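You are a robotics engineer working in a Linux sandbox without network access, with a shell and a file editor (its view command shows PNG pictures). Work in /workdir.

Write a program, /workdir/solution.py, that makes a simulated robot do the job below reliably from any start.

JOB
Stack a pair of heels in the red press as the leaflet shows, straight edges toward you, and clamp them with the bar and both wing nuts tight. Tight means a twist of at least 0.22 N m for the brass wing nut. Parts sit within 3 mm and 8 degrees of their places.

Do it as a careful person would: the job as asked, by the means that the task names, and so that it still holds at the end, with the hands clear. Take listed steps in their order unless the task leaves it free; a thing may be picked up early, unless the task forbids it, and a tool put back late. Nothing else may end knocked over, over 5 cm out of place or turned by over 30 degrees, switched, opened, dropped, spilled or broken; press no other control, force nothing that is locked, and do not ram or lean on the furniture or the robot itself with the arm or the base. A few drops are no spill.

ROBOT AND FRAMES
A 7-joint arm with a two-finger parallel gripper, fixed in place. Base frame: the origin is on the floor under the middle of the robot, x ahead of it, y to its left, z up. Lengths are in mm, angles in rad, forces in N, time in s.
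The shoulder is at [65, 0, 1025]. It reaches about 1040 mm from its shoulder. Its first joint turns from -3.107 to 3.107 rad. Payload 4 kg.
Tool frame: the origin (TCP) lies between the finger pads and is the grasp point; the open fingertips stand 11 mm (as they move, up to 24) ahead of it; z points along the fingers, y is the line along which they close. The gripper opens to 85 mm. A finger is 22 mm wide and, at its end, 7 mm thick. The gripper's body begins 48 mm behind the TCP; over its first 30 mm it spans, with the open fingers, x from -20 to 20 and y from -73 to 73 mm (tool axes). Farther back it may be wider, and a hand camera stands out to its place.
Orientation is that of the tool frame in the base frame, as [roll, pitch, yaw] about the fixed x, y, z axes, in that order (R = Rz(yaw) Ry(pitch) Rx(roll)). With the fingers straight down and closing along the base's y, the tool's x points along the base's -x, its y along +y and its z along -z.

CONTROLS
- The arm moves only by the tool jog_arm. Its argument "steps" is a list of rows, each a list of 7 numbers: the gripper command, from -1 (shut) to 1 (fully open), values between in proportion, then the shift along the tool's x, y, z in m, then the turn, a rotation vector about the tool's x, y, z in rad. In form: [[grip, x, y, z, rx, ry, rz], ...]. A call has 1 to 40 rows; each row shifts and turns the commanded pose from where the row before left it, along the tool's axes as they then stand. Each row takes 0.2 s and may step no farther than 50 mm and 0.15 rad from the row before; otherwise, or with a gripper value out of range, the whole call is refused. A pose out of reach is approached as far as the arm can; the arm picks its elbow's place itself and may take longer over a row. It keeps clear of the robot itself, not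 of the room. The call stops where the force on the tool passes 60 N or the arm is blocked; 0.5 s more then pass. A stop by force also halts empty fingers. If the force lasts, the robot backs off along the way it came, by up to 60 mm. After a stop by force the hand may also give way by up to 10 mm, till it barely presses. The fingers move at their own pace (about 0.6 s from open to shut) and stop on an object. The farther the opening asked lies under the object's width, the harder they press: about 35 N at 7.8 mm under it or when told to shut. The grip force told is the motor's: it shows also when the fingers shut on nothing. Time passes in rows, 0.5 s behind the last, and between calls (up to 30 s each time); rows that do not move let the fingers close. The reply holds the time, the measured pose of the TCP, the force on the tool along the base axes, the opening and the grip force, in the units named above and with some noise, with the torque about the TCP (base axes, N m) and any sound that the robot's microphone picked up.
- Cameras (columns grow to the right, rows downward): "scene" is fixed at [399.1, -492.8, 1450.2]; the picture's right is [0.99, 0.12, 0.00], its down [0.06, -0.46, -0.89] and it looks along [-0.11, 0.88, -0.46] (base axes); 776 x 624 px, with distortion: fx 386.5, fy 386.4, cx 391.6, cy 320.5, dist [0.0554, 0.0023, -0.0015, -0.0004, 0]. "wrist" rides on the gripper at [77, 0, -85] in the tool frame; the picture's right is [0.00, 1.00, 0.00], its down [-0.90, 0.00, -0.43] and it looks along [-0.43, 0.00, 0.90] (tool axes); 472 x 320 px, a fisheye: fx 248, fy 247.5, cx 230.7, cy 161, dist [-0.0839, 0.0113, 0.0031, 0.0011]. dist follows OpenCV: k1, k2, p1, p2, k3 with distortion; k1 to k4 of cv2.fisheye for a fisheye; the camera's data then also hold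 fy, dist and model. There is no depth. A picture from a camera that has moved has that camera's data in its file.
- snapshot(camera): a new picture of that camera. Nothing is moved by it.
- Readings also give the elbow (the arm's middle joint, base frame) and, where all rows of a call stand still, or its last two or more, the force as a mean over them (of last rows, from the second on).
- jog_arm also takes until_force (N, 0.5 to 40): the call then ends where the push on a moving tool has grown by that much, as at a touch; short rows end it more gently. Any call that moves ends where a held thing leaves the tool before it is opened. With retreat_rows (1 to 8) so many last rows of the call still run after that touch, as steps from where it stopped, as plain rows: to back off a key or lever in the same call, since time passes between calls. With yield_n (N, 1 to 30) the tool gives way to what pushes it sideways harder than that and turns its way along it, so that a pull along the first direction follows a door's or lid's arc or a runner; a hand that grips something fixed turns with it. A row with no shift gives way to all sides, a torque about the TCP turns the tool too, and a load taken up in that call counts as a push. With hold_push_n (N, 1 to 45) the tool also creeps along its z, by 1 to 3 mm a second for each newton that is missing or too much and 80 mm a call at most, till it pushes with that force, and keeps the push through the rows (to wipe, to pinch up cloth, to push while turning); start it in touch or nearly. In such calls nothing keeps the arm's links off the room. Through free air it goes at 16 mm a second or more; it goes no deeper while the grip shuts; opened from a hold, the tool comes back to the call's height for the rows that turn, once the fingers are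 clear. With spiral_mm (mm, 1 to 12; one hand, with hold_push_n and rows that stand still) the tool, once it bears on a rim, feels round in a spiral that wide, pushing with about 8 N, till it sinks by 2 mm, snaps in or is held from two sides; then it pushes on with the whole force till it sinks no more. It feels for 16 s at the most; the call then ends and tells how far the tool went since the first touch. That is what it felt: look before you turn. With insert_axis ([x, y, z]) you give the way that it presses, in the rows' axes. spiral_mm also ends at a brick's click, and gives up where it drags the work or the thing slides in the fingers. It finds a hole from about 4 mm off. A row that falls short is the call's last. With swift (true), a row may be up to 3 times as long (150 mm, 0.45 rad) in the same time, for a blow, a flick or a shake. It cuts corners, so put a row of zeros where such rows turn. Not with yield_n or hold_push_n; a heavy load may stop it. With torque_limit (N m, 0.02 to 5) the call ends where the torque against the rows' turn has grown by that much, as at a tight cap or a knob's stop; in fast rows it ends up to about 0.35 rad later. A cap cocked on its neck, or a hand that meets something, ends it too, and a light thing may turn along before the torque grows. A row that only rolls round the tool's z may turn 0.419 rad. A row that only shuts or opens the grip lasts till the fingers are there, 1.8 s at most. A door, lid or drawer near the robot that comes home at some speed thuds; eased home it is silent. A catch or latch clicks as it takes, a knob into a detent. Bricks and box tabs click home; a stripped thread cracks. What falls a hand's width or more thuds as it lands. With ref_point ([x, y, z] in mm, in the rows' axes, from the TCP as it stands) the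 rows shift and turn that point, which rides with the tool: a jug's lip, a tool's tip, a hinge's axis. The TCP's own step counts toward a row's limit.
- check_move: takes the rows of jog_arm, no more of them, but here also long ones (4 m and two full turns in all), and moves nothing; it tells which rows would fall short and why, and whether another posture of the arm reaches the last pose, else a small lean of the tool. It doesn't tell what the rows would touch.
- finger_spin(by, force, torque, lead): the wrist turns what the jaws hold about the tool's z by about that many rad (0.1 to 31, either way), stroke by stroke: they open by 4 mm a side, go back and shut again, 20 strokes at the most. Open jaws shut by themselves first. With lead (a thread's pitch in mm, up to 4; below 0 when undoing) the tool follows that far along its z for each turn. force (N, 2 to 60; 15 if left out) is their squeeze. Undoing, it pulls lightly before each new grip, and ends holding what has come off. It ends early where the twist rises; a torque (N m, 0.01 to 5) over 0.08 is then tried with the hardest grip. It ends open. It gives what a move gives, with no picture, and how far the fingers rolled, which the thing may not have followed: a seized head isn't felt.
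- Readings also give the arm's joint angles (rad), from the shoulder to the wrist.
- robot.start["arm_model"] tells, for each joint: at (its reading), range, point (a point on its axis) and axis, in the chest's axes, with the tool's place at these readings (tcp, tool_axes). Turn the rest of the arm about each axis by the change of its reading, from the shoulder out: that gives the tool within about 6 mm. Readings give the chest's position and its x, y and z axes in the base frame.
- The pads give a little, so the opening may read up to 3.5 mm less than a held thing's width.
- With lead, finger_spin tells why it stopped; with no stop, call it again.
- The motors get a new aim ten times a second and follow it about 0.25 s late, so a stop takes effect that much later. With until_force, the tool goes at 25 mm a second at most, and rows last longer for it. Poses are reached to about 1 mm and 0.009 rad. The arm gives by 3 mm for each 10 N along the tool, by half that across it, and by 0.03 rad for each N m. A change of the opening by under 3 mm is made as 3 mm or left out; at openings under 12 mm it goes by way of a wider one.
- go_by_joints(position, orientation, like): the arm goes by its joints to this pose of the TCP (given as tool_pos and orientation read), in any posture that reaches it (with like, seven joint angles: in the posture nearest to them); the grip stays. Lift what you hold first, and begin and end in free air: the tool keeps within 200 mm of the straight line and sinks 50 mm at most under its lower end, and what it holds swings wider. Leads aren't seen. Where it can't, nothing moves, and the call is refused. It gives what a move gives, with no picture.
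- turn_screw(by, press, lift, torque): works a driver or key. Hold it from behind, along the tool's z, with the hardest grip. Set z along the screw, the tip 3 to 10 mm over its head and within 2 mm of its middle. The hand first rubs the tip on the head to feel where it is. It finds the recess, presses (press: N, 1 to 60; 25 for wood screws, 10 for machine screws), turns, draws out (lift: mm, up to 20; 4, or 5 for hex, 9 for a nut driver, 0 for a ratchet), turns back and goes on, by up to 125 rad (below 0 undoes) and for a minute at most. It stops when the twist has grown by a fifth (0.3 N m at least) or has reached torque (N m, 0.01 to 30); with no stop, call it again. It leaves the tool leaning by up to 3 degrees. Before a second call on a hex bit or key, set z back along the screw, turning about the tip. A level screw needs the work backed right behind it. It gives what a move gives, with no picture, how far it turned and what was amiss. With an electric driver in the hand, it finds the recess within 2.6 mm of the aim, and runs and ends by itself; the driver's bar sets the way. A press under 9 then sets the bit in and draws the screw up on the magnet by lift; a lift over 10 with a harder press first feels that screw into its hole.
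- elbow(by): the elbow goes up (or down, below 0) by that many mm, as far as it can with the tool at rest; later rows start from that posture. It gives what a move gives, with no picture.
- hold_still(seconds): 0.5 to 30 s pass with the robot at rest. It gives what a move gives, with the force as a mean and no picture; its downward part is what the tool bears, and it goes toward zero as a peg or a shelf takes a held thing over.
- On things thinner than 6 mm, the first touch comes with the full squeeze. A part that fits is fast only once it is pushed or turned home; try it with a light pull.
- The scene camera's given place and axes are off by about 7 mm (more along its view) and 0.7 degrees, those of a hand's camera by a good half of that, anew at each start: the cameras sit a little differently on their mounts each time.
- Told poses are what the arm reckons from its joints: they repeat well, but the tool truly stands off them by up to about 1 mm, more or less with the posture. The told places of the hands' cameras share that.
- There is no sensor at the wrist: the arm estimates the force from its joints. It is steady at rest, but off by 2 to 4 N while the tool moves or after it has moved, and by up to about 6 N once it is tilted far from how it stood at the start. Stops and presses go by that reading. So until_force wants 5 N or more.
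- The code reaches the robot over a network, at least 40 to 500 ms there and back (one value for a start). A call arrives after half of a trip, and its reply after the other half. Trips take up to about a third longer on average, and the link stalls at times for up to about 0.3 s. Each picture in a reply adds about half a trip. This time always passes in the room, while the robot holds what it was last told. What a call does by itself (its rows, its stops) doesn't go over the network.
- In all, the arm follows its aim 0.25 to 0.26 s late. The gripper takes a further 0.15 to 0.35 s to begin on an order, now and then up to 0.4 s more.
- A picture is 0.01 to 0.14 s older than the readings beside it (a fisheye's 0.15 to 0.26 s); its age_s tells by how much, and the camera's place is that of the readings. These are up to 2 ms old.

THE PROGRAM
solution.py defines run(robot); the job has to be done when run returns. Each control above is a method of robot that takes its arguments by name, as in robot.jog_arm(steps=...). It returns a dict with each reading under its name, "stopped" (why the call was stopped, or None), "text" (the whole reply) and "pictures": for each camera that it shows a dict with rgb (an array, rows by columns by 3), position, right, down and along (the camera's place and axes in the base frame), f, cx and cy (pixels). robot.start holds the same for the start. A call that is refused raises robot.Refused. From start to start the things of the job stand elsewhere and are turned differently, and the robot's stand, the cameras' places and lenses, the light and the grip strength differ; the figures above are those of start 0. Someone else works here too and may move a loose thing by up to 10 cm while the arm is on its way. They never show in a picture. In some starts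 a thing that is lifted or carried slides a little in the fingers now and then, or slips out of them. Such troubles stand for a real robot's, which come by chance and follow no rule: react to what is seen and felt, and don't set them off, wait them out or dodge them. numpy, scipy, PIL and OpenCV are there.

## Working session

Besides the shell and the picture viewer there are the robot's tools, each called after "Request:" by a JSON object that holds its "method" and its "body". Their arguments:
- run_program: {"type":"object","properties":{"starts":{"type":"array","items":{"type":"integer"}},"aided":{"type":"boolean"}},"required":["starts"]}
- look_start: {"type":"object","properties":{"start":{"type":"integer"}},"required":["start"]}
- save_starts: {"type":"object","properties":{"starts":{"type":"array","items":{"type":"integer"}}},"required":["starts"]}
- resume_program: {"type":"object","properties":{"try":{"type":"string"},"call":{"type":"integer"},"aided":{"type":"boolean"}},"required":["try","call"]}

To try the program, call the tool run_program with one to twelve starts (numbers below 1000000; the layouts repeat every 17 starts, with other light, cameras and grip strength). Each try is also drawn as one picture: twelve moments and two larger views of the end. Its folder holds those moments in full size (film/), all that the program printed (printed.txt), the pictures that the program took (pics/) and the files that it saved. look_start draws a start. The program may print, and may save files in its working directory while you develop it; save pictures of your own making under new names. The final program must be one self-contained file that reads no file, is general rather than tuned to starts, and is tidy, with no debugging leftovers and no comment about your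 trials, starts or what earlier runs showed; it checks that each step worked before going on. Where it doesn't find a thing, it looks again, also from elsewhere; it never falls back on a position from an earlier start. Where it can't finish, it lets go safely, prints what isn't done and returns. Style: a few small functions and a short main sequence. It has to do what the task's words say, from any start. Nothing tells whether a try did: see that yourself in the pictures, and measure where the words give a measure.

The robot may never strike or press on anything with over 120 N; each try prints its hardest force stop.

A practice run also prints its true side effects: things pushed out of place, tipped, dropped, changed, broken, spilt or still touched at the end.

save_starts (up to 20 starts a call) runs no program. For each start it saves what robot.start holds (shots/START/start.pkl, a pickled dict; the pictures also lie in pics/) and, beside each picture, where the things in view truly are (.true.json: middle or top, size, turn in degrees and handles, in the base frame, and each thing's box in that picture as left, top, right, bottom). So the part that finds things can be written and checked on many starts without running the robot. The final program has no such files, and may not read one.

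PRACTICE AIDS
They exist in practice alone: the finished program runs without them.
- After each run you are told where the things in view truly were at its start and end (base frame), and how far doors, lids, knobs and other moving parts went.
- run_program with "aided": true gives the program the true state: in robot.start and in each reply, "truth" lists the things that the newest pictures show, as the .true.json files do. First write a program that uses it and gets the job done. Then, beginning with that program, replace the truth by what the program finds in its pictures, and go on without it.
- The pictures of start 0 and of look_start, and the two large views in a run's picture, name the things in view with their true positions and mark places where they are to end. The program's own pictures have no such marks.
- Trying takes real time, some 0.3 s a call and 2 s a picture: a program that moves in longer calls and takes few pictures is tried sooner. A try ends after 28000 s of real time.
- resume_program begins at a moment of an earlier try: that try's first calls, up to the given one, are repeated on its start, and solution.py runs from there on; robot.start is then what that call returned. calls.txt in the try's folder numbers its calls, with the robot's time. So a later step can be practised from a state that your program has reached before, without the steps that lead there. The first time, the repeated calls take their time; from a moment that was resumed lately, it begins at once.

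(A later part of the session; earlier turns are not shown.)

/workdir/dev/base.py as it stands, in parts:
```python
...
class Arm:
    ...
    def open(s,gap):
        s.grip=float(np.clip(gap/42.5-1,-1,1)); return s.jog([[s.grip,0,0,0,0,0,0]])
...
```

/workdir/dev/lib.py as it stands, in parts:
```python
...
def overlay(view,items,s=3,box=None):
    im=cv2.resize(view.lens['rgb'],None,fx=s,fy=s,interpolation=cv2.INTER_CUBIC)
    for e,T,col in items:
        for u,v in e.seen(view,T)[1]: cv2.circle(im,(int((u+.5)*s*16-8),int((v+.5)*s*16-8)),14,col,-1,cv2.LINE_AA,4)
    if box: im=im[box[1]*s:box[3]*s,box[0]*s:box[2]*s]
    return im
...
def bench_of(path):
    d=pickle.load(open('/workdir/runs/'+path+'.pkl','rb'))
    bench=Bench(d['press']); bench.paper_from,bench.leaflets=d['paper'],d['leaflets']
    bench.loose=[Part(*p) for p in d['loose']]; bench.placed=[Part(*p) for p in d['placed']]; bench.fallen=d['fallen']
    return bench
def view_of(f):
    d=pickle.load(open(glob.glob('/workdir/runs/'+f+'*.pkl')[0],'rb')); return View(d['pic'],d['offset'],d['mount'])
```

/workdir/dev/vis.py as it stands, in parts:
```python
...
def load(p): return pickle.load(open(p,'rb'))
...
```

```bash
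cd /workdir/dev; cat > t50.py <<'E'
from lib import *
run='066_start1033'; b=bench_of(run+'/state_step4'); ims=[]
for n in ['052','053','058','059','064','065','066','067']:
    v=view_of(f'{run}/v{n}')
    ims.append(overlay(v,[],s=1))
cv2.imwrite('/tmp/a.png',np.vstack([np.hstack(ims[:4]),np.hstack(ims[4:])])[...,::-1])
E
python3 t50.py; grep -n "brown" ../runs/066_start1033/*.txt | head -0; sed -n 245,320p ../runs/066_start1033/log.txt | cut -c1-230
```

```text
310 608.9 look<_lk jog n2 d[0.0, 0.0, 0.0] {} [519.8, 92.8, 818.4] F[1.4, 1.0, 0.5] T[-0.21, 0.18, 0.01] g56.0/34.6  ['mean force: [1.44, 0.88, 0.57]']
312 610.8 complete<go jog n3 d[0.6, -0.5, 7.9] {} [519.0, 93.6, 810.2] F[1.0, 0.3, 0.9] T[-0.06, 0.34, -0.01] g56.0/34.9  []
313 612.0 look<_lk jog n2 d[-0.0, 0.0, 0.0] {} [519.1, 93.5, 810.5] F[1.0, 0.1, 1.0] T[-0.04, 0.35, 0.0] g56.0/35.1  ['mean force: [1.03, 0.37, 0.91]']
315 616.4 feel<stack jog n15 d[0.2, -0.1, 29.0] {'until_force': 10} [519.2, 93.2, 789.5] F[1.7, -0.2, -0.3] T[-0.06, 0.32, -0.08] g56.0/35.2 stopped in row 15: the force on the tool changed by as much as was asked; the commanded p
316 617.7 grip<let_go jog n1 d[0.0, 0.0, 0.0] {} [519.3, 93.2, 789.5] F[1.9, -0.2, -0.5] T[-0.04, 0.36, -0.08] g68.0/0.1  ['mean force: [1.85, -0.25, -0.24]']
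317 618.8 complete<go jog n2 d[-0.1, 0.2, -45.0] {} [519.0, 93.4, 834.4] F[1.8, 0.3, -0.3] T[0.03, 0.33, -0.23] g68.0/0.0  []
318 630.1 complete<go jog n35 d[-8.1, -118.8, -32.1] {} [637.2, 73.1, 866.4] F[0.7, -1.0, 0.2] T[0.01, 0.27, -0.19] g64.0/0.1  []
319 631.2 look<_lk jog n2 d[-0.0, -0.0, 0.0] {} [636.7, 73.1, 866.3] F[1.9, -0.4, -0.1] T[-0.05, 0.45, -0.2] g64.0/0.1  ['mean force: [1.94, -0.43, -0.05]']
321 634.6 complete<go jog n3 d[-0.6, 0.5, 0.0] {} [636.7, 73.1, 866.3] F[2.0, -0.2, -0.2] T[-0.1, 0.46, -0.18] g64.0/0.0  []
322 635.9 complete<go jog n2 d[-0.0, 0.0, 75.0] {} [636.1, 73.1, 791.1] F[1.5, -0.2, -0.8] T[0.07, 0.28, -0.03] g64.0/0.1  []
323 637.1 look<_lk jog n2 d[0.0, 0.0, 0.0] {} [636.3, 73.4, 791.5] F[1.6, 0.1, -0.7] T[0.03, 0.29, -0.03] g64.0/0.1  ['mean force: [1.61, -0.1, -0.65]']
325 638.4 complete<go jog n1 d[-0.1, 0.3, 10.0] {} [636.4, 73.3, 782.1] F[1.6, -1.0, -1.0] T[0.01, 0.27, -0.12] g64.0/0.1  []
326 641.3 feel<take jog n12 d[0.0, -0.0, 34.0] {'until_force': 6} [636.1, 73.5, 758.3] F[1.3, -1.1, 1.2] T[0.11, 0.12, 0.04] g64.0/0.7 stopped in row 11: the force on the tool changed by as much as was asked; the commanded po []
327 642.2 complete<go jog n1 d[-0.2, 0.1, -3.6] {} [636.2, 73.6, 761.8] F[2.4, -0.8, -0.4] T[0.12, 0.32, -0.12] g64.0/0.1  []
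328 643.6 grip<take jog n1 d[0.0, -0.0, 0.0] {} [636.2, 73.6, 762.0] F[2.6, -1.2, -0.2] T[0.16, 0.31, -0.13] g54.0/34.6  ['mean force: [2.37, -0.99, -0.3]']
329 648.9 complete<travel jog n22 d[66.9, 51.3, -20.0] {} [630.2, 22.0, 781.2] F[2.1, -0.7, -0.6] T[0.11, 0.42, 0.03] g54.0/34.3  []
330 652.3 feel<touch_down jog n16 d[-0.1, 0.0, 30.0] {'until_force': 5} [631.2, 22.3, 762.1] F[1.4, -0.5, 0.5] T[0.01, 0.24, 0.02] g54.0/35.1 stopped in row 13: the force on the tool changed by as much as was asked; the commanded 
331 653.6 grip<let_go jog n1 d[-0.0, -0.0, 0.0] {} [631.2, 22.2, 762.0] F[1.5, -0.6, 0.4] T[0.02, 0.27, 0.01] g65.5/0.0  ['mean force: [1.52, -0.6, 0.49]']
332 654.7 complete<go jog n2 d[0.2, -0.2, -45.0] {} [630.8, 22.2, 806.9] F[1.7, 0.2, -1.8] T[-0.08, 0.45, -0.29] g65.5/0.0  []
333 660.0 complete<go jog n23 d[-1.0, 42.4, -59.6] {} [628.5, 24.4, 866.5] F[0.5, -0.5, -1.3] T[-0.18, 0.08, -0.11] g65.5/0.1  []
334 661.2 look<_lk jog n2 d[0.0, 0.0, -0.0] {} [628.4, 24.1, 866.8] F[0.4, -0.7, -1.2] T[-0.13, 0.08, -0.1] g65.5/0.1  ['mean force: [0.4, -0.43, -1.27]']
336 664.4 complete<go jog n3 d[0.5, 0.4, 0.0] {} [629.1, 24.7, 866.8] F[-0.1, 0.2, -0.9] T[-0.21, 0.02, -0.19] g65.5/0.0  []
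337 665.5 complete<go jog n2 d[-0.2, -0.1, 75.0] {} [629.6, 24.6, 792.4] F[2.7, -0.9, -1.3] T[0.01, 0.44, -0.16] g65.5/0.1  []
338 666.6 look<_lk jog n2 d[0.0, 0.0, 0.0] {} [628.7, 24.4, 791.6] F[3.3, -0.8, -1.6] T[0.01, 0.47, -0.09] g65.5/0.1  ['mean force: [3.21, -1.04, -1.51]']
340 667.9 complete<go jog n1 d[-0.1, -0.2, 10.1] {} [628.6, 24.5, 781.8] F[1.7, -0.6, -0.1] T[0.04, 0.26, 0.0] g65.5/0.0  []
341 670.9 feel<take jog n12 d[-0.0, 0.0, 34.0] {'until_force': 6} [628.7, 24.5, 757.8] F[2.2, -0.4, 1.0] T[-0.02, 0.29, -0.06] g65.5/0.3 stopped in row 11: the force on the tool changed by as much as was asked; the commanded po []
342 671.8 complete<go jog n1 d[0.6, 0.5, -3.6] {} [629.9, 24.7, 761.6] F[2.0, 0.0, -1.7] T[-0.12, 0.23, -0.31] g65.5/0.1  []
343 673.1 grip<take jog n1 d[-0.0, 0.0, 0.0] {} [629.8, 24.4, 762.0] F[2.3, -1.2, 0.6] T[-0.04, 0.23, -0.23] g56.0/34.7  ['mean force: [2.32, -0.41, -0.31]']
344 680.6 complete<travel jog n32 d[-11.0, 56.8, -61.4] {} [520.1, 15.6, 822.8] F[2.0, -0.5, -2.1] T[0.22, 0.29, -0.34] g56.0/34.6  []
345 682.0 complete<go jog n3 d[-0.0, -0.0, 4.0] {} [520.4, 15.2, 818.2] F[1.7, 0.0, -0.6] T[0.08, 0.23, -0.2] g56.0/34.9  []
346 683.1 look<_lk jog n2 d[0.0, 0.0, 0.0] {} [520.4, 15.3, 818.5] F[1.6, 0.0, -0.6] T[0.07, 0.2, -0.2] g56.0/34.8  ['mean force: [1.65, 0.0, -0.59]']
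348 685.0 complete<go jog n3 d[1.1, 1.2, 8.2] {} [518.9, 13.7, 810.4] F[2.0, 1.1, 0.9] T[-0.13, 0.36, -0.07] g56.0/34.8  []
349 686.1 look<_lk jog n2 d[-0.0, -0.0, 0.0] {} [519.1, 13.8, 810.8] F[2.0, 0.9, 0.8] T[-0.12, 0.38, -0.07] g56.0/34.9  ['mean force: [2.06, 0.98, 0.78]']
351 690.4 feel<stack jog n15 d[0.0, -0.2, 29.0] {'until_force': 10} [519.3, 13.6, 789.8] F[2.4, -2.0, 1.0] T[0.15, 0.38, -0.1] g56.0/35.3 stopped in row 15: the force on the tool changed by as much as was asked; the commanded po [
352 691.7 grip<let_go jog n1 d[0.0, -0.0, 0.0] {} [519.3, 13.6, 789.8] F[2.3, -2.0, 0.7] T[0.18, 0.38, -0.1] g67.6/0.0  ['mean force: [2.26, -1.93, 0.75]']
353 692.8 complete<go jog n2 d[0.1, 0.3, -45.0] {} [518.1, 14.0, 835.2] F[2.9, 0.0, -2.1] T[0.0, 0.49, -0.26] g67.6/0.1  []
354 697.1 complete<go jog n14 d[122.9, 9.5, -31.7] {} [579.8, -93.1, 866.5] F[2.6, -0.2, -0.8] T[-0.05, 0.49, -0.13] g64.8/0.1  []
355 698.3 look<_lk jog n2 d[-0.0, 0.0, 0.0] {} [579.8, -93.1, 866.6] F[2.7, -0.4, -0.8] T[-0.05, 0.5, -0.14] g64.8/0.0  ['mean force: [2.71, -0.21, -0.81]']
357 700.8 complete<go jog n3 d[0.4, 0.1, 0.0] {} [579.8, -93.1, 866.5] F[2.7, -0.3, -0.9] T[-0.05, 0.51, -0.15] g64.8/0.1  []
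358 701.9 complete<go jog n2 d[-0.0, 0.0, 75.0] {} [579.8, -92.5, 791.9] F[1.9, -0.9, -0.4] T[0.1, 0.31, -0.37] g64.8/0.1  []
359 703.7 look<_lk jog n2 d[-0.0, 0.0, 0.0] {} [580.2, -93.8, 790.7] F[2.1, -0.1, -0.3] T[0.02, 0.42, -0.26] g64.8/0.1  ['mean force: [2.34, -0.62, -0.59]']
361 705.0 complete<go jog n1 d[-0.1, -0.1, 10.0] {} [579.9, -93.2, 781.5] F[2.9, -0.5, 0.4] T[0.02, 0.37, -0.08] g64.8/0.0  []
362 708.0 feel<take jog n12 d[-0.0, 0.0, 34.0] {'until_force': 6} [580.5, -92.9, 758.0] F[1.2, 0.3, 1.0] T[-0.12, 0.3, -0.03] g64.8/0.3 stopped in row 11: the force on the tool changed by as much as was asked; the commanded po []
363 708.9 complete<go jog n1 d[0.7, 0.1, -3.8] {} [579.7, -93.9, 761.4] F[1.6, -0.1, -0.7] T[-0.06, 0.24, -0.13] g64.8/0.1  []
364 710.2 grip<take jog n1 d[-0.0, 0.0, 0.0] {} [580.6, -93.4, 762.7] F[0.9, 0.3, 2.5] T[-0.06, 0.23, -0.21] g52.1/34.4  ['mean force: [1.52, 0.11, 0.4]']
365 717.8 complete<travel jog n33 d[185.9, -62.6, -61.6] {} [519.9, 92.6, 823.0] F[2.1, -0.7, -0.7] T[0.06, 0.37, -0.11] g52.1/35.0  []
366 719.1 complete<go jog n3 d[-0.0, -0.0, 4.0] {} [519.4, 92.5, 819.1] F[2.8, -0.4, -0.9] T[-0.02, 0.5, 0.03] g52.1/34.8  []
367 720.2 look<_lk jog n2 d[-0.0, 0.0, -0.0] {} [519.2, 92.4, 819.0] F[2.7, -0.7, -1.1] T[0.02, 0.49, 0.02] g52.1/35.3  ['mean force: [2.8, -0.54, -0.92]']
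369 722.1 complete<go jog n3 d[0.8, -0.7, 8.0] {} [518.5, 92.8, 811.8] F[2.4, -0.3, 0.0] T[0.1, 0.41, 0.08] g52.1/35.1  []
370 723.2 look<_lk jog n2 d[0.0, 0.0, -0.0] {} [518.5, 92.8, 811.7] F[2.7, 0.0, -0.3] T[0.08, 0.46, 0.07] g52.1/35.0  ['mean force: [2.45, -0.25, -0.07]']
372 726.8 feel<stack jog n11 d[0.1, 0.0, 21.0] {'until_force': 10} [518.7, 92.8, 798.6] F[0.9, -1.0, 0.2] T[0.22, 0.09, -0.07] g52.1/34.7 stopped in row 11: the force on the tool changed by as much as was asked; the commanded po [
373 727.9 grip<let_go jog n1 d[0.0, -0.0, 0.0] {} [518.8, 92.7, 798.5] F[0.7, -1.0, -0.7] T[0.22, 0.01, -0.04] g64.0/0.0  ['mean force: [0.86, -0.94, -0.44]']
374 729.0 complete<go jog n2 d[0.0, 0.1, -45.0] {} [519.0, 93.1, 843.6] F[1.7, -1.2, -0.9] T[0.18, 0.28, -0.25] g64.0/0.0  []
375 732.3 complete<go jog n13 d[191.4, -16.9, -22.9] {} [437.8, 267.5, 865.6] F[2.1, -0.6, -0.6] T[0.14, 0.1, -0.09] g64.0/0.0  []
376 733.5 look<_lk jog n2 d[0.0, 0.0, 0.0] {} [437.7, 267.8, 865.9] F[2.1, -0.6, -0.9] T[0.17, 0.13, -0.13] g64.0/0.0  ['mean force: [2.18, -0.64, -0.76]']
378 736.0 complete<go jog n3 d[0.2, -0.2, 0.0] {} [437.7, 267.8, 865.7] F[3.4, -0.5, -0.7] T[0.12, 0.34, -0.06] g64.0/0.1  []
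379 737.3 complete<go jog n2 d[0.0, -0.0, 75.0] {} [437.5, 268.2, 790.1] F[1.7, -0.1, 0.6] T[-0.04, 0.19, -0.05] g64.0/0.0  []
380 738.4 look<_lk jog n2 d[0.0, -0.0, 0.0] {} [437.7, 268.2, 790.5] F[1.7, -0.4, 0.4] T[0.0, 0.18, -0.05] g64.0/0.0  ['mean force: [1.63, -0.23, 0.36]']
382 739.7 complete<go jog n1 d[0.1, 0.0, 10.1] {} [437.4, 267.5, 780.5] F[2.1, 0.2, -0.3] T[-0.17, 0.32, -0.03] g64.0/0.0  []
383 742.5 feel<take jog n12 d[0.0, 0.0, 34.0] {'until_force': 6} [437.7, 267.9, 758.2] F[1.1, -1.3, 0.1] T[0.11, 0.18, -0.03] g64.0/0.1 stopped in row 11: the force on the tool changed by as much as was asked; the commanded po []
384 743.6 complete<go jog n1 d[-0.4, 0.3, -3.6] {} [437.8, 267.3, 761.5] F[1.5, -0.3, -1.2] T[0.05, 0.24, -0.3] g64.0/0.1  []
385 745.1 grip<take jog n1 d[0.0, 0.0, 0.0] {} [437.8, 267.4, 762.3] F[1.8, -0.4, 0.8] T[0.13, 0.19, -0.3] g52.1/34.8  ['mean force: [1.63, -0.33, -0.3]']
386 754.1 complete<travel jog n40 d[252.3, -82.0, -58.8] {} [520.1, 15.6, 820.0] F[1.9, 1.0, -1.1] T[-0.21, 0.38, -0.08] g52.1/34.9  []
387 755.0 complete<travel jog n1 d[-0.0, -0.0, -2.7] {} [520.2, 15.7, 823.7] F[1.3, 0.5, -1.7] T[-0.16, 0.22, -0.18] g52.1/34.4  []
388 756.3 complete<go jog n3 d[0.0, 0.0, 4.0] {} [519.9, 15.1, 818.7] F[2.4, 0.9, -1.0] T[-0.18, 0.45, -0.14] g52.1/34.4  []
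389 757.5 look<_lk jog n2 d[-0.0, 0.0, 0.0] {} [520.1, 15.5, 819.1] F[2.3, 0.4, -1.1] T[-0.13, 0.43, -0.17] g52.1/34.9  ['mean force: [2.23, 0.43, -1.04]']
391 759.4 complete<go jog n3 d[-0.3, 1.8, 8.1] {} [517.7, 15.1, 810.7] F[2.3, 0.4, 0.6] T[-0.1, 0.38, 0.02] g52.1/35.2  []
392 760.5 look<_lk jog n2 d[0.0, 0.0, 0.0] {} [518.0, 15.5, 811.1] F[2.0, 0.5, 0.6] T[-0.12, 0.33, 0.02] g52.1/34.9  ['mean force: [2.25, 0.44, 0.65]']
394 764.0 feel<stack jog n11 d[0.1, 0.1, 21.0] {'until_force': 10} [518.3, 16.2, 798.3] F[1.4, 0.1, 0.6] T[0.11, 0.47, -0.06] g52.1/34.8 stopped in row 11: the force on the tool changed by as much as was asked; the commanded po []
395 765.3 grip<let_go jog n1 d[0.0, 0.0, 0.0] {} [518.4, 16.2, 798.3] F[1.8, -0.1, 0.0] T[0.14, 0.5, -0.06] g64.0/0.0  ['mean force: [1.78, -0.1, 0.16]']
396 766.4 complete<go jog n2 d[-0.2, -0.2, -45.0] {} [518.6, 15.6, 843.7] F[1.9, -0.4, -1.1] T[-0.05, 0.34, -0.32] g64.0/0.1  []
397 774.3 complete<go jog n35 d[-104.7, -187.0, -27.3] {} [338.0, -100.3, 870.8] F[2.7, -0.6, -0.4] T[0.08, 0.47, -0.19] g44.1/0.1  []
398 775.4 look<_lk jog n2 d[-0.0, 0.0, 0.0] {} [338.3, -100.2, 870.5] F[2.6, -0.5, -0.4] T[0.06, 0.48, -0.18] g44.1/0.1  ['mean force: [2.68, -0.41, -0.4]']
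400 778.2 complete<go jog n3 d[-0.6, -0.7, 0.1] {} [337.9, -101.2, 870.3] F[2.8, -0.2, 0.2] T[0.04, 0.54, -0.16] g44.1/0.1  []
401 779.3 complete<go jog n2 d[0.0, 0.0, 75.0] {} [337.6, -100.8, 795.0] F[2.9, -0.4, 0.5] T[0.0, 0.47, -0.12] g44.1/0.1  []
402 780.5 look<_lk jog n2 d[0.0, 0.0, 0.0] {} [337.4, -100.7, 795.1] F[2.7, -0.2, 0.9] T[-0.05, 0.45, -0.09] g44.1/0.0  ['mean force: [2.67, -0.23, 0.73]']
```

View /tmp/a.png

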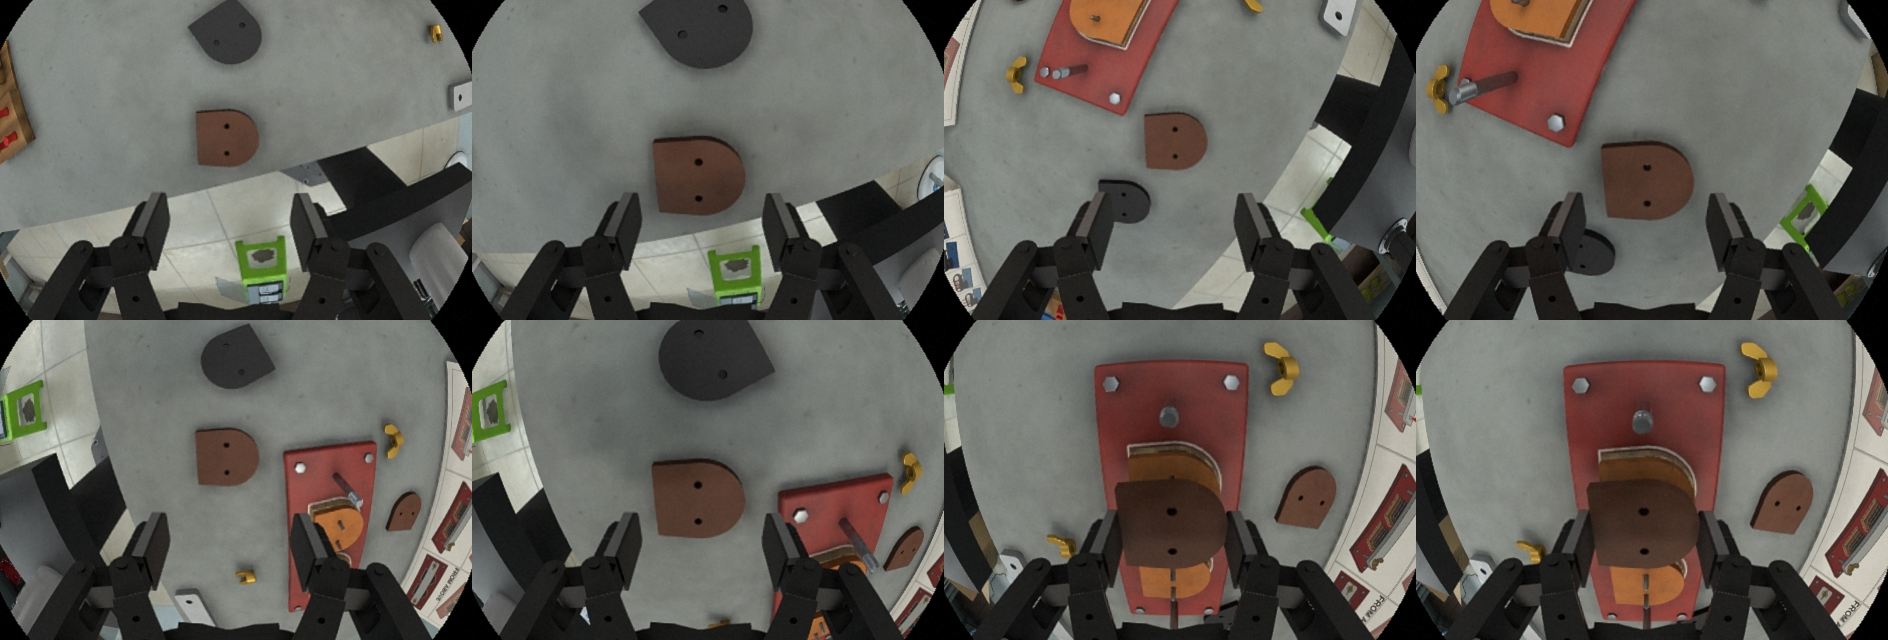

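```bash
cd /workdir/dev; cat > t51.py <<'E'
from lib import *
run='066_start1033'; ims=[]
for n in ['053','059','065','069']:
    v=view_of(f'{run}/v{n}')
    ims.append(overlay(v,[],s=4,box=(170,120,290,230)))
cv2.imwrite('/tmp/a.png',np.hstack(ims)[...,::-1])
E
python3 t51.py; python3 - <<'E'
import json,glob
d=json.load(open(sorted(glob.glob('/workdir/shots/13/pics/*scene*.true.json'))[0]))
print(json.dumps(d)[:3500])
E
ls ../runs/066_start1033/film
```

```text
{"time_s": 0.0, "things": [{"name": "cream heel lift", "centre": [539.0, 312.0, 744.0], "size": [60.0, 59.0, 8.0], "yaw": 146.0, "tilt": 0, "foot_top_z": [740.0, 748.0], "box": [435, 301, 454, 313]}, {"name": "cream heel lift", "centre": [441.0, -83.0, 744.0], "size": [60.0, 59.0, 8.0], "yaw": 6.0, "tilt": 0, "foot_top_z": [740.0, 748.0], "box": [462, 388, 491, 411]}, {"name": "orange heel lift", "centre": [618.0, -227.0, 744.0], "size": [57.0, 57.0, 8.0], "yaw": 153.0, "tilt": 0, "foot_top_z": [740.0, 748.0], "box": [559, 412, 590, 436]}, {"name": "orange heel lift", "centre": [369.0, 143.0, 744.0], "size": [57.0, 57.0, 8.0], "yaw": 151.0, "tilt": 0, "foot_top_z": [740.0, 748.0], "box": [405, 340, 425, 356]}, {"name": "brown heel lift", "centre": [347.0, 297.0, 744.0], "size": [54.0, 56.0, 8.0], "yaw": 163.0, "tilt": 0, "foot_top_z": [740.0, 748.0], "box": [382, 314, 399, 327]}, {"name": "brown heel lift", "centre": [636.0, 78.0, 744.0], "size": [54.0, 56.0, 8.0], "yaw": -13.0, "tilt": 0, "foot_top_z": [740.0, 748.0], "box": [497, 336, 520, 351]}, {"name": "black top piece", "centre": [580.0, -93.0, 744.0], "size": [51.0, 54.0, 8.0], "yaw": 125.0, "tilt": 0, "foot_top_z": [740.0, 748.0], "box": [514, 377, 539, 396]}, {"name": "black top piece", "centre": [437.0, 268.0, 744.0], "size": [51.0, 54.0, 8.0], "yaw":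 109.0, "tilt": 0, "foot_top_z": [740.0, 748.0], "box": [412, 313, 432, 326]}, {"name": "press bar", "centre": [337.0, -107.0, 746.0], "size": [226.0, 34.0, 12.0], "yaw": -87.0, "tilt": 0, "foot_top_z": [740.0, 752.0], "box": [414, 380, 470, 457]}, {"name": "brass wing nut", "centre": [592.0, 179.0, 748.0], "size": [38.0, 17.0, 21.0], "yaw": -79.0, "tilt": 90, "foot_top_z": [740.0, 757.0], "box": [471, 322, 482, 330]}, {"name": "brass wing nut", "centre": [418.0, 28.0, 748.0], "size": [38.0, 17.0, 21.0], "yaw": -87.0, "tilt": 90, "foot_top_z": [740.0, 757.0], "box": [440, 364, 452, 375]}, {"name": "heel leaflet", "centre": [791.0, 63.0, 873.0], "size": [420.0, 193.0, 265.0], "yaw": -92.0, "tilt": 0, "foot_top_z": [740.0, 1005.0], "box": [493, 223, 671, 393]}]}
00_0s.png
01_52s.png
02_93s.png
03_154s.png
04_251s.png
05_358s.png
06_557s.png
07_738s.png
08_909s.png
09_1122s.png
10_1315s.png
11_1594s.png
```

View /tmp/a.png

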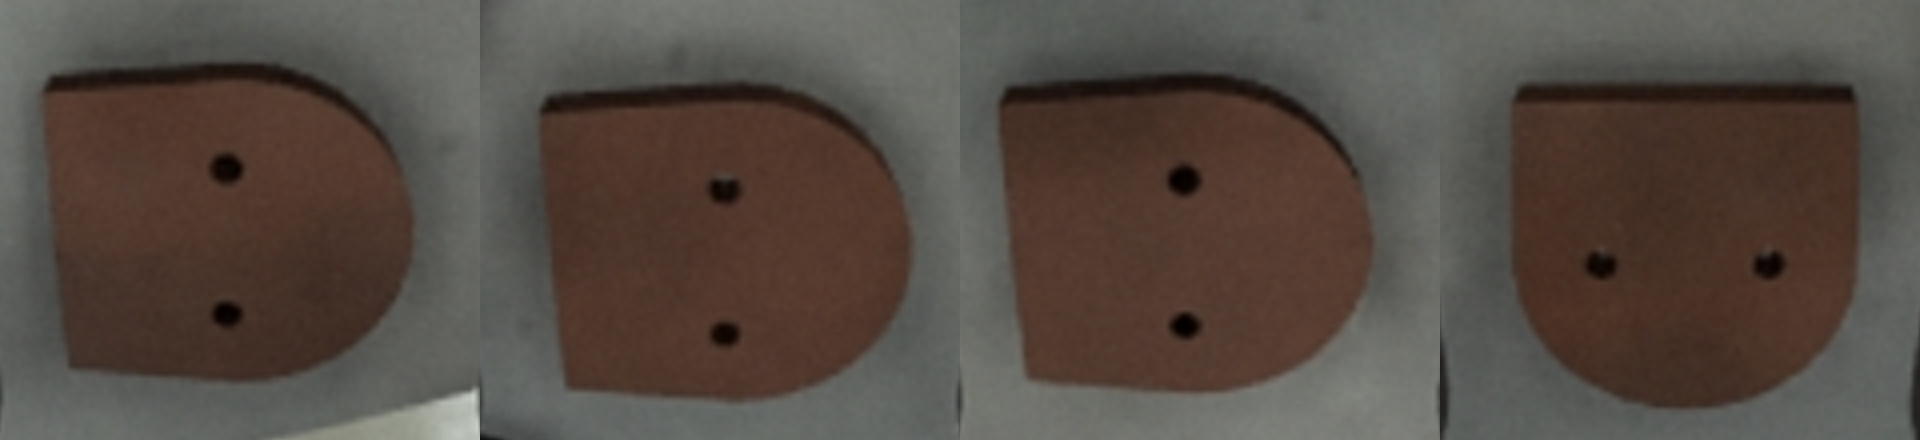

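View /workdir/runs/066_start1033/film.png

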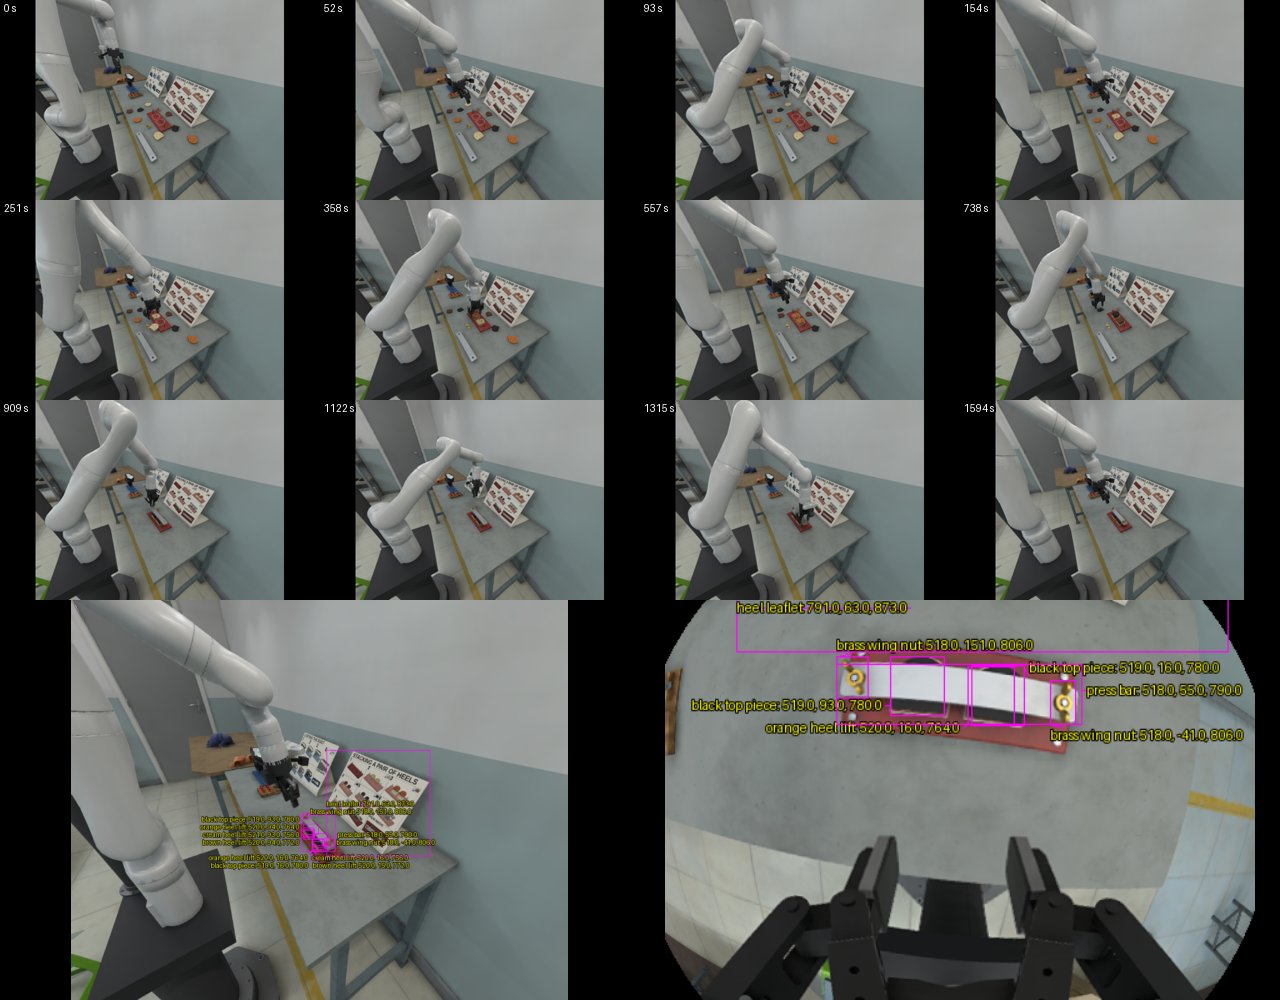

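```bash
cd /workdir/dev; sed -n '/^24[3-9] /,/^28[0-3] /p' ../runs/066_start1033/log.txt | cut -c1-260 | grep -v look | head -50; cat > ../solution.py <<'E'
def run(robot):
    r = robot.snapshot(camera="scene")
    for t in r["truth"] if isinstance(r["truth"], list) else r["truth"]["things"]:
        if "brown" in t["name"]:
            print(t)
E
```

```text
243 471.9 complete<go jog n2 d[-0.0, 0.0, 75.0] {} [346.6, 295.8, 792.5] F[0.3, -0.1, -0.3] T[-0.02, 0.03, -0.1] g66.3/0.1  []
246 474.3 complete<go jog n1 d[0.0, -0.2, 10.0] {} [345.9, 295.9, 782.1] F[1.8, 0.3, -1.4] T[-0.13, 0.25, 0.03] g66.3/0.0  []
247 477.3 feel<take jog n12 d[0.0, 0.0, 34.0] {'until_force': 6} [346.2, 296.1, 757.7] F[0.9, 1.8, -0.5] T[-0.35, 0.22, -0.07] g66.3/0.3 stopped in row 12: the force on the tool changed by as much as was asked; the commanded po []
248 478.2 complete<go jog n1 d[1.8, -0.9, -3.8] {} [347.8, 296.4, 761.3] F[1.3, -1.0, -1.7] T[0.23, 0.17, -0.21] g66.3/0.1  []
249 479.5 grip<take jog n1 d[0.0, 0.0, -0.0] {} [347.9, 296.4, 761.4] F[1.1, -1.0, -1.6] T[0.26, 0.15, -0.22] g56.0/34.9  ['mean force: [1.06, -0.93, -1.54]']
250 486.5 complete<travel jog n34 d[-144.1, 93.4, -60.8] {} [494.6, 137.2, 850.0] F[0.6, -0.2, -0.9] T[0.11, 0.18, -0.13] g36.5/0.1 stopped in row 30: the held thing left the tool; the commanded pose is now the measured on []
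251 487.8 clear_hand<insist jog n3 d[0.0, -0.0, 0.0] {} [494.5, 137.4, 849.9] F[0.8, -0.1, -0.9] T[0.11, 0.21, -0.11] g36.5/0.1  ['mean force: [0.81, -0.15, -0.89]']
252 489.1 grip<clear_hand jog n1 d[0.0, -0.0, 0.0] {} [494.5, 137.4, 849.9] F[0.8, 0.0, -0.9] T[0.1, 0.2, -0.12] g46.4/0.1  ['mean force: [0.82, -0.15, -0.85]']
253 494.0 complete<go jog n20 d[-74.6, 80.8, -127.7] {} [421.1, 46.9, 972.3] F[1.7, 0.6, -0.5] T[-0.13, 0.32, -0.34] g46.4/0.0  []
254 495.2 withdraw<clear_hand go_ n1 d[0, 0, 0] {} [421.4, 47.3, 972.0] F[1.5, 0.7, -0.7] T[-0.13, 0.31, -0.31] g46.4/0.1  []
255 496.1 unwind<withdraw jog n1 d[0.3, 0.0, 0.1] {} [422.2, 46.8, 971.9] F[1.0, -0.1, -1.2] T[0.01, 0.21, -0.29] g46.4/0.0  []
256 499.2 complete<go jog n9 d[-29.5, -197.2, -36.6] {} [372.8, 245.0, 1001.8] F[3.6, 0.4, -0.3] T[-0.09, 0.57, -0.18] g85.1/0.1  []
259 505.7 complete<go jog n8 d[186.2, 0.0, 37.7] {} [562.2, 244.0, 1003.3] F[2.1, -0.3, 0.4] T[-0.02, 0.23, -0.15] g85.1/0.0  []
262 513.0 complete<go jog n12 d[0.0, 360.0, -0.0] {} [560.8, -116.5, 1002.5] F[1.7, 0.3, 0.3] T[-0.13, 0.37, -0.02] g85.1/0.0  []
265 518.6 complete<go jog n8 d[-186.2, -0.0, -37.7] {} [369.8, -115.4, 1001.7] F[0.9, 0.3, 0.4] T[0.02, 0.3, -0.14] g85.1/0.1  []
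268 528.0 complete<go jog n26 d[-229.7, -132.7, 143.3] {} [418.9, 182.1, 865.7] F[0.2, -0.6, 0.0] T[0.16, -0.07, -0.06] g66.3/0.1  []
271 532.4 complete<go jog n3 d[-0.9, -0.1, 0.0] {} [419.2, 182.6, 866.3] F[-0.6, -0.2, -0.3] T[0.12, -0.18, -0.08] g66.3/0.1  []
272 533.5 complete<go jog n2 d[-0.0, 0.0, 75.0] {} [418.9, 182.8, 790.2] F[-0.5, 0.2, 0.0] T[0.0, 0.06, 0.01] g66.3/0.2  []
275 535.9 complete<go jog n1 d[-0.5, 0.0, 10.1] {} [418.3, 183.1, 780.6] F[0.8, -0.5, 0.0] T[0.02, 0.13, -0.05] g66.3/0.0  []
276 538.8 feel<take jog n12 d[-0.0, -0.0, 34.0] {'until_force': 6} [418.9, 182.6, 757.6] F[0.7, -0.7, 0.9] T[0.06, 0.46, -0.04] g66.3/0.2 stopped in row 11: the force on the tool changed by as much as was asked; the commanded po []
277 539.7 complete<go jog n1 d[-1.2, 0.9, -3.8] {} [418.2, 183.8, 761.3] F[2.5, -0.1, -1.4] T[-0.07, 0.3, -0.08] g66.3/0.0  []
278 541.0 grip<take jog n1 d[0.0, -0.0, 0.0] {} [418.2, 183.8, 761.8] F[3.0, 0.0, -0.8] T[-0.09, 0.38, -0.11] g55.7/34.7  ['mean force: [2.72, -0.04, -0.87]']
279 547.1 complete<travel jog n32 d[-90.5, 102.7, -61.2] {} [447.3, 156.3, 842.0] F[1.4, -0.5, -1.8] T[0.17, 0.34, -0.3] g36.5/0.0 stopped in row 26: the held thing left the tool; the commanded pose is now the measured on []
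280 548.5 clear_hand<insist jog n3 d[0.0, 0.0, 0.0] {} [447.3, 156.2, 842.1] F[1.2, -0.8, -1.3] T[0.18, 0.25, -0.27] g36.5/0.1  ['mean force: [1.14, -0.67, -1.33]']
```

Request:
{"method": "resume_program", "body": {"try": "066_start1033", "call": 318, "aided": true}}

```text
start 1033: the program ran to its end; ended at 631 s after 1 calls; force stops 0; side effects: none; picture: runs/067_start1033/film.png
truly, at the start (base frame, mm): cream heel lift middle [539.0, 312.0, 744.0], turned 146.0 degrees; cream heel lift middle [441.0, -83.0, 744.0], turned 6.0 degrees; orange heel lift middle [618.0, -227.0, 744.0], turned 153.0 degrees; orange heel lift middle [369.0, 143.0, 744.0], turned 151.0 degrees; brown heel lift middle [347.0, 297.0, 744.0], turned 163.0 degrees; brown heel lift middle [636.0, 78.0, 744.0], turned -13.0 degrees; black top piece middle [580.0, -93.0, 744.0], turned 125.0 degrees; black top piece middle [437.0, 268.0, 744.0], turned 109.0 degrees; press bar middle [337.0, -107.0, 746.0], turned -87.0 degrees; brass wing nut middle [592.0, 179.0, 748.0], turned -79.0 degrees; brass wing nut middle [418.0, 28.0, 748.0], turned -87.0 degrees; red lasting pin middle [443.0, 548.0, 764.0], turned -90.0 degrees; red lasting pin middle [478.0, 548.0, 764.0], turned -90.0 degrees; red lasting pin middle [443.0, 580.0, 764.0], turned -90.0 degrees
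truly, at the end (base frame, mm): cream heel lift middle [521.0, 93.0, 756.0], turned -90.0 degrees; cream heel lift middle [520.0, 16.0, 756.0], turned -90.0 degrees; orange heel lift middle [520.0, 16.0, 764.0], turned -90.0 degrees; orange heel lift middle [520.0, 94.0, 764.0], turned -90.0 degrees; brown heel lift middle [519.0, 94.0, 772.0], turned 90.0 degrees; brown heel lift middle [636.0, 78.0, 744.0], turned -13.0 degrees; black top piece middle [580.0, -93.0, 744.0], turned 125.0 degrees; black top piece middle [437.0, 268.0, 744.0], turned 109.0 degrees; press bar middle [337.0, -107.0, 746.0], turned -87.0 degrees; brass wing nut middle [592.0, 179.0, 748.0], turned -79.0 degrees; brass wing nut middle [415.0, 28.0, 748.0], turned -85.0 degrees; heel leaflet middle [791.0, 63.0, 873.0], turned -92.0 degrees
{'name': 'brown heel lift', 'centre': [519.0, 94.0, 772.0], 'size': [54.0, 56.0, 8.0], 'yaw': 90.0, 'tilt': 180, 'foot_top_z': [768.0, 776.0]}
{'name': 'brown heel lift', 'centre': [636.0, 78.0, 744.0], 'size': [54.0, 56.0, 8.0], 'yaw': -13.0, 'tilt': 0, 'foot_top_z': [740.0, 748.0]}
```

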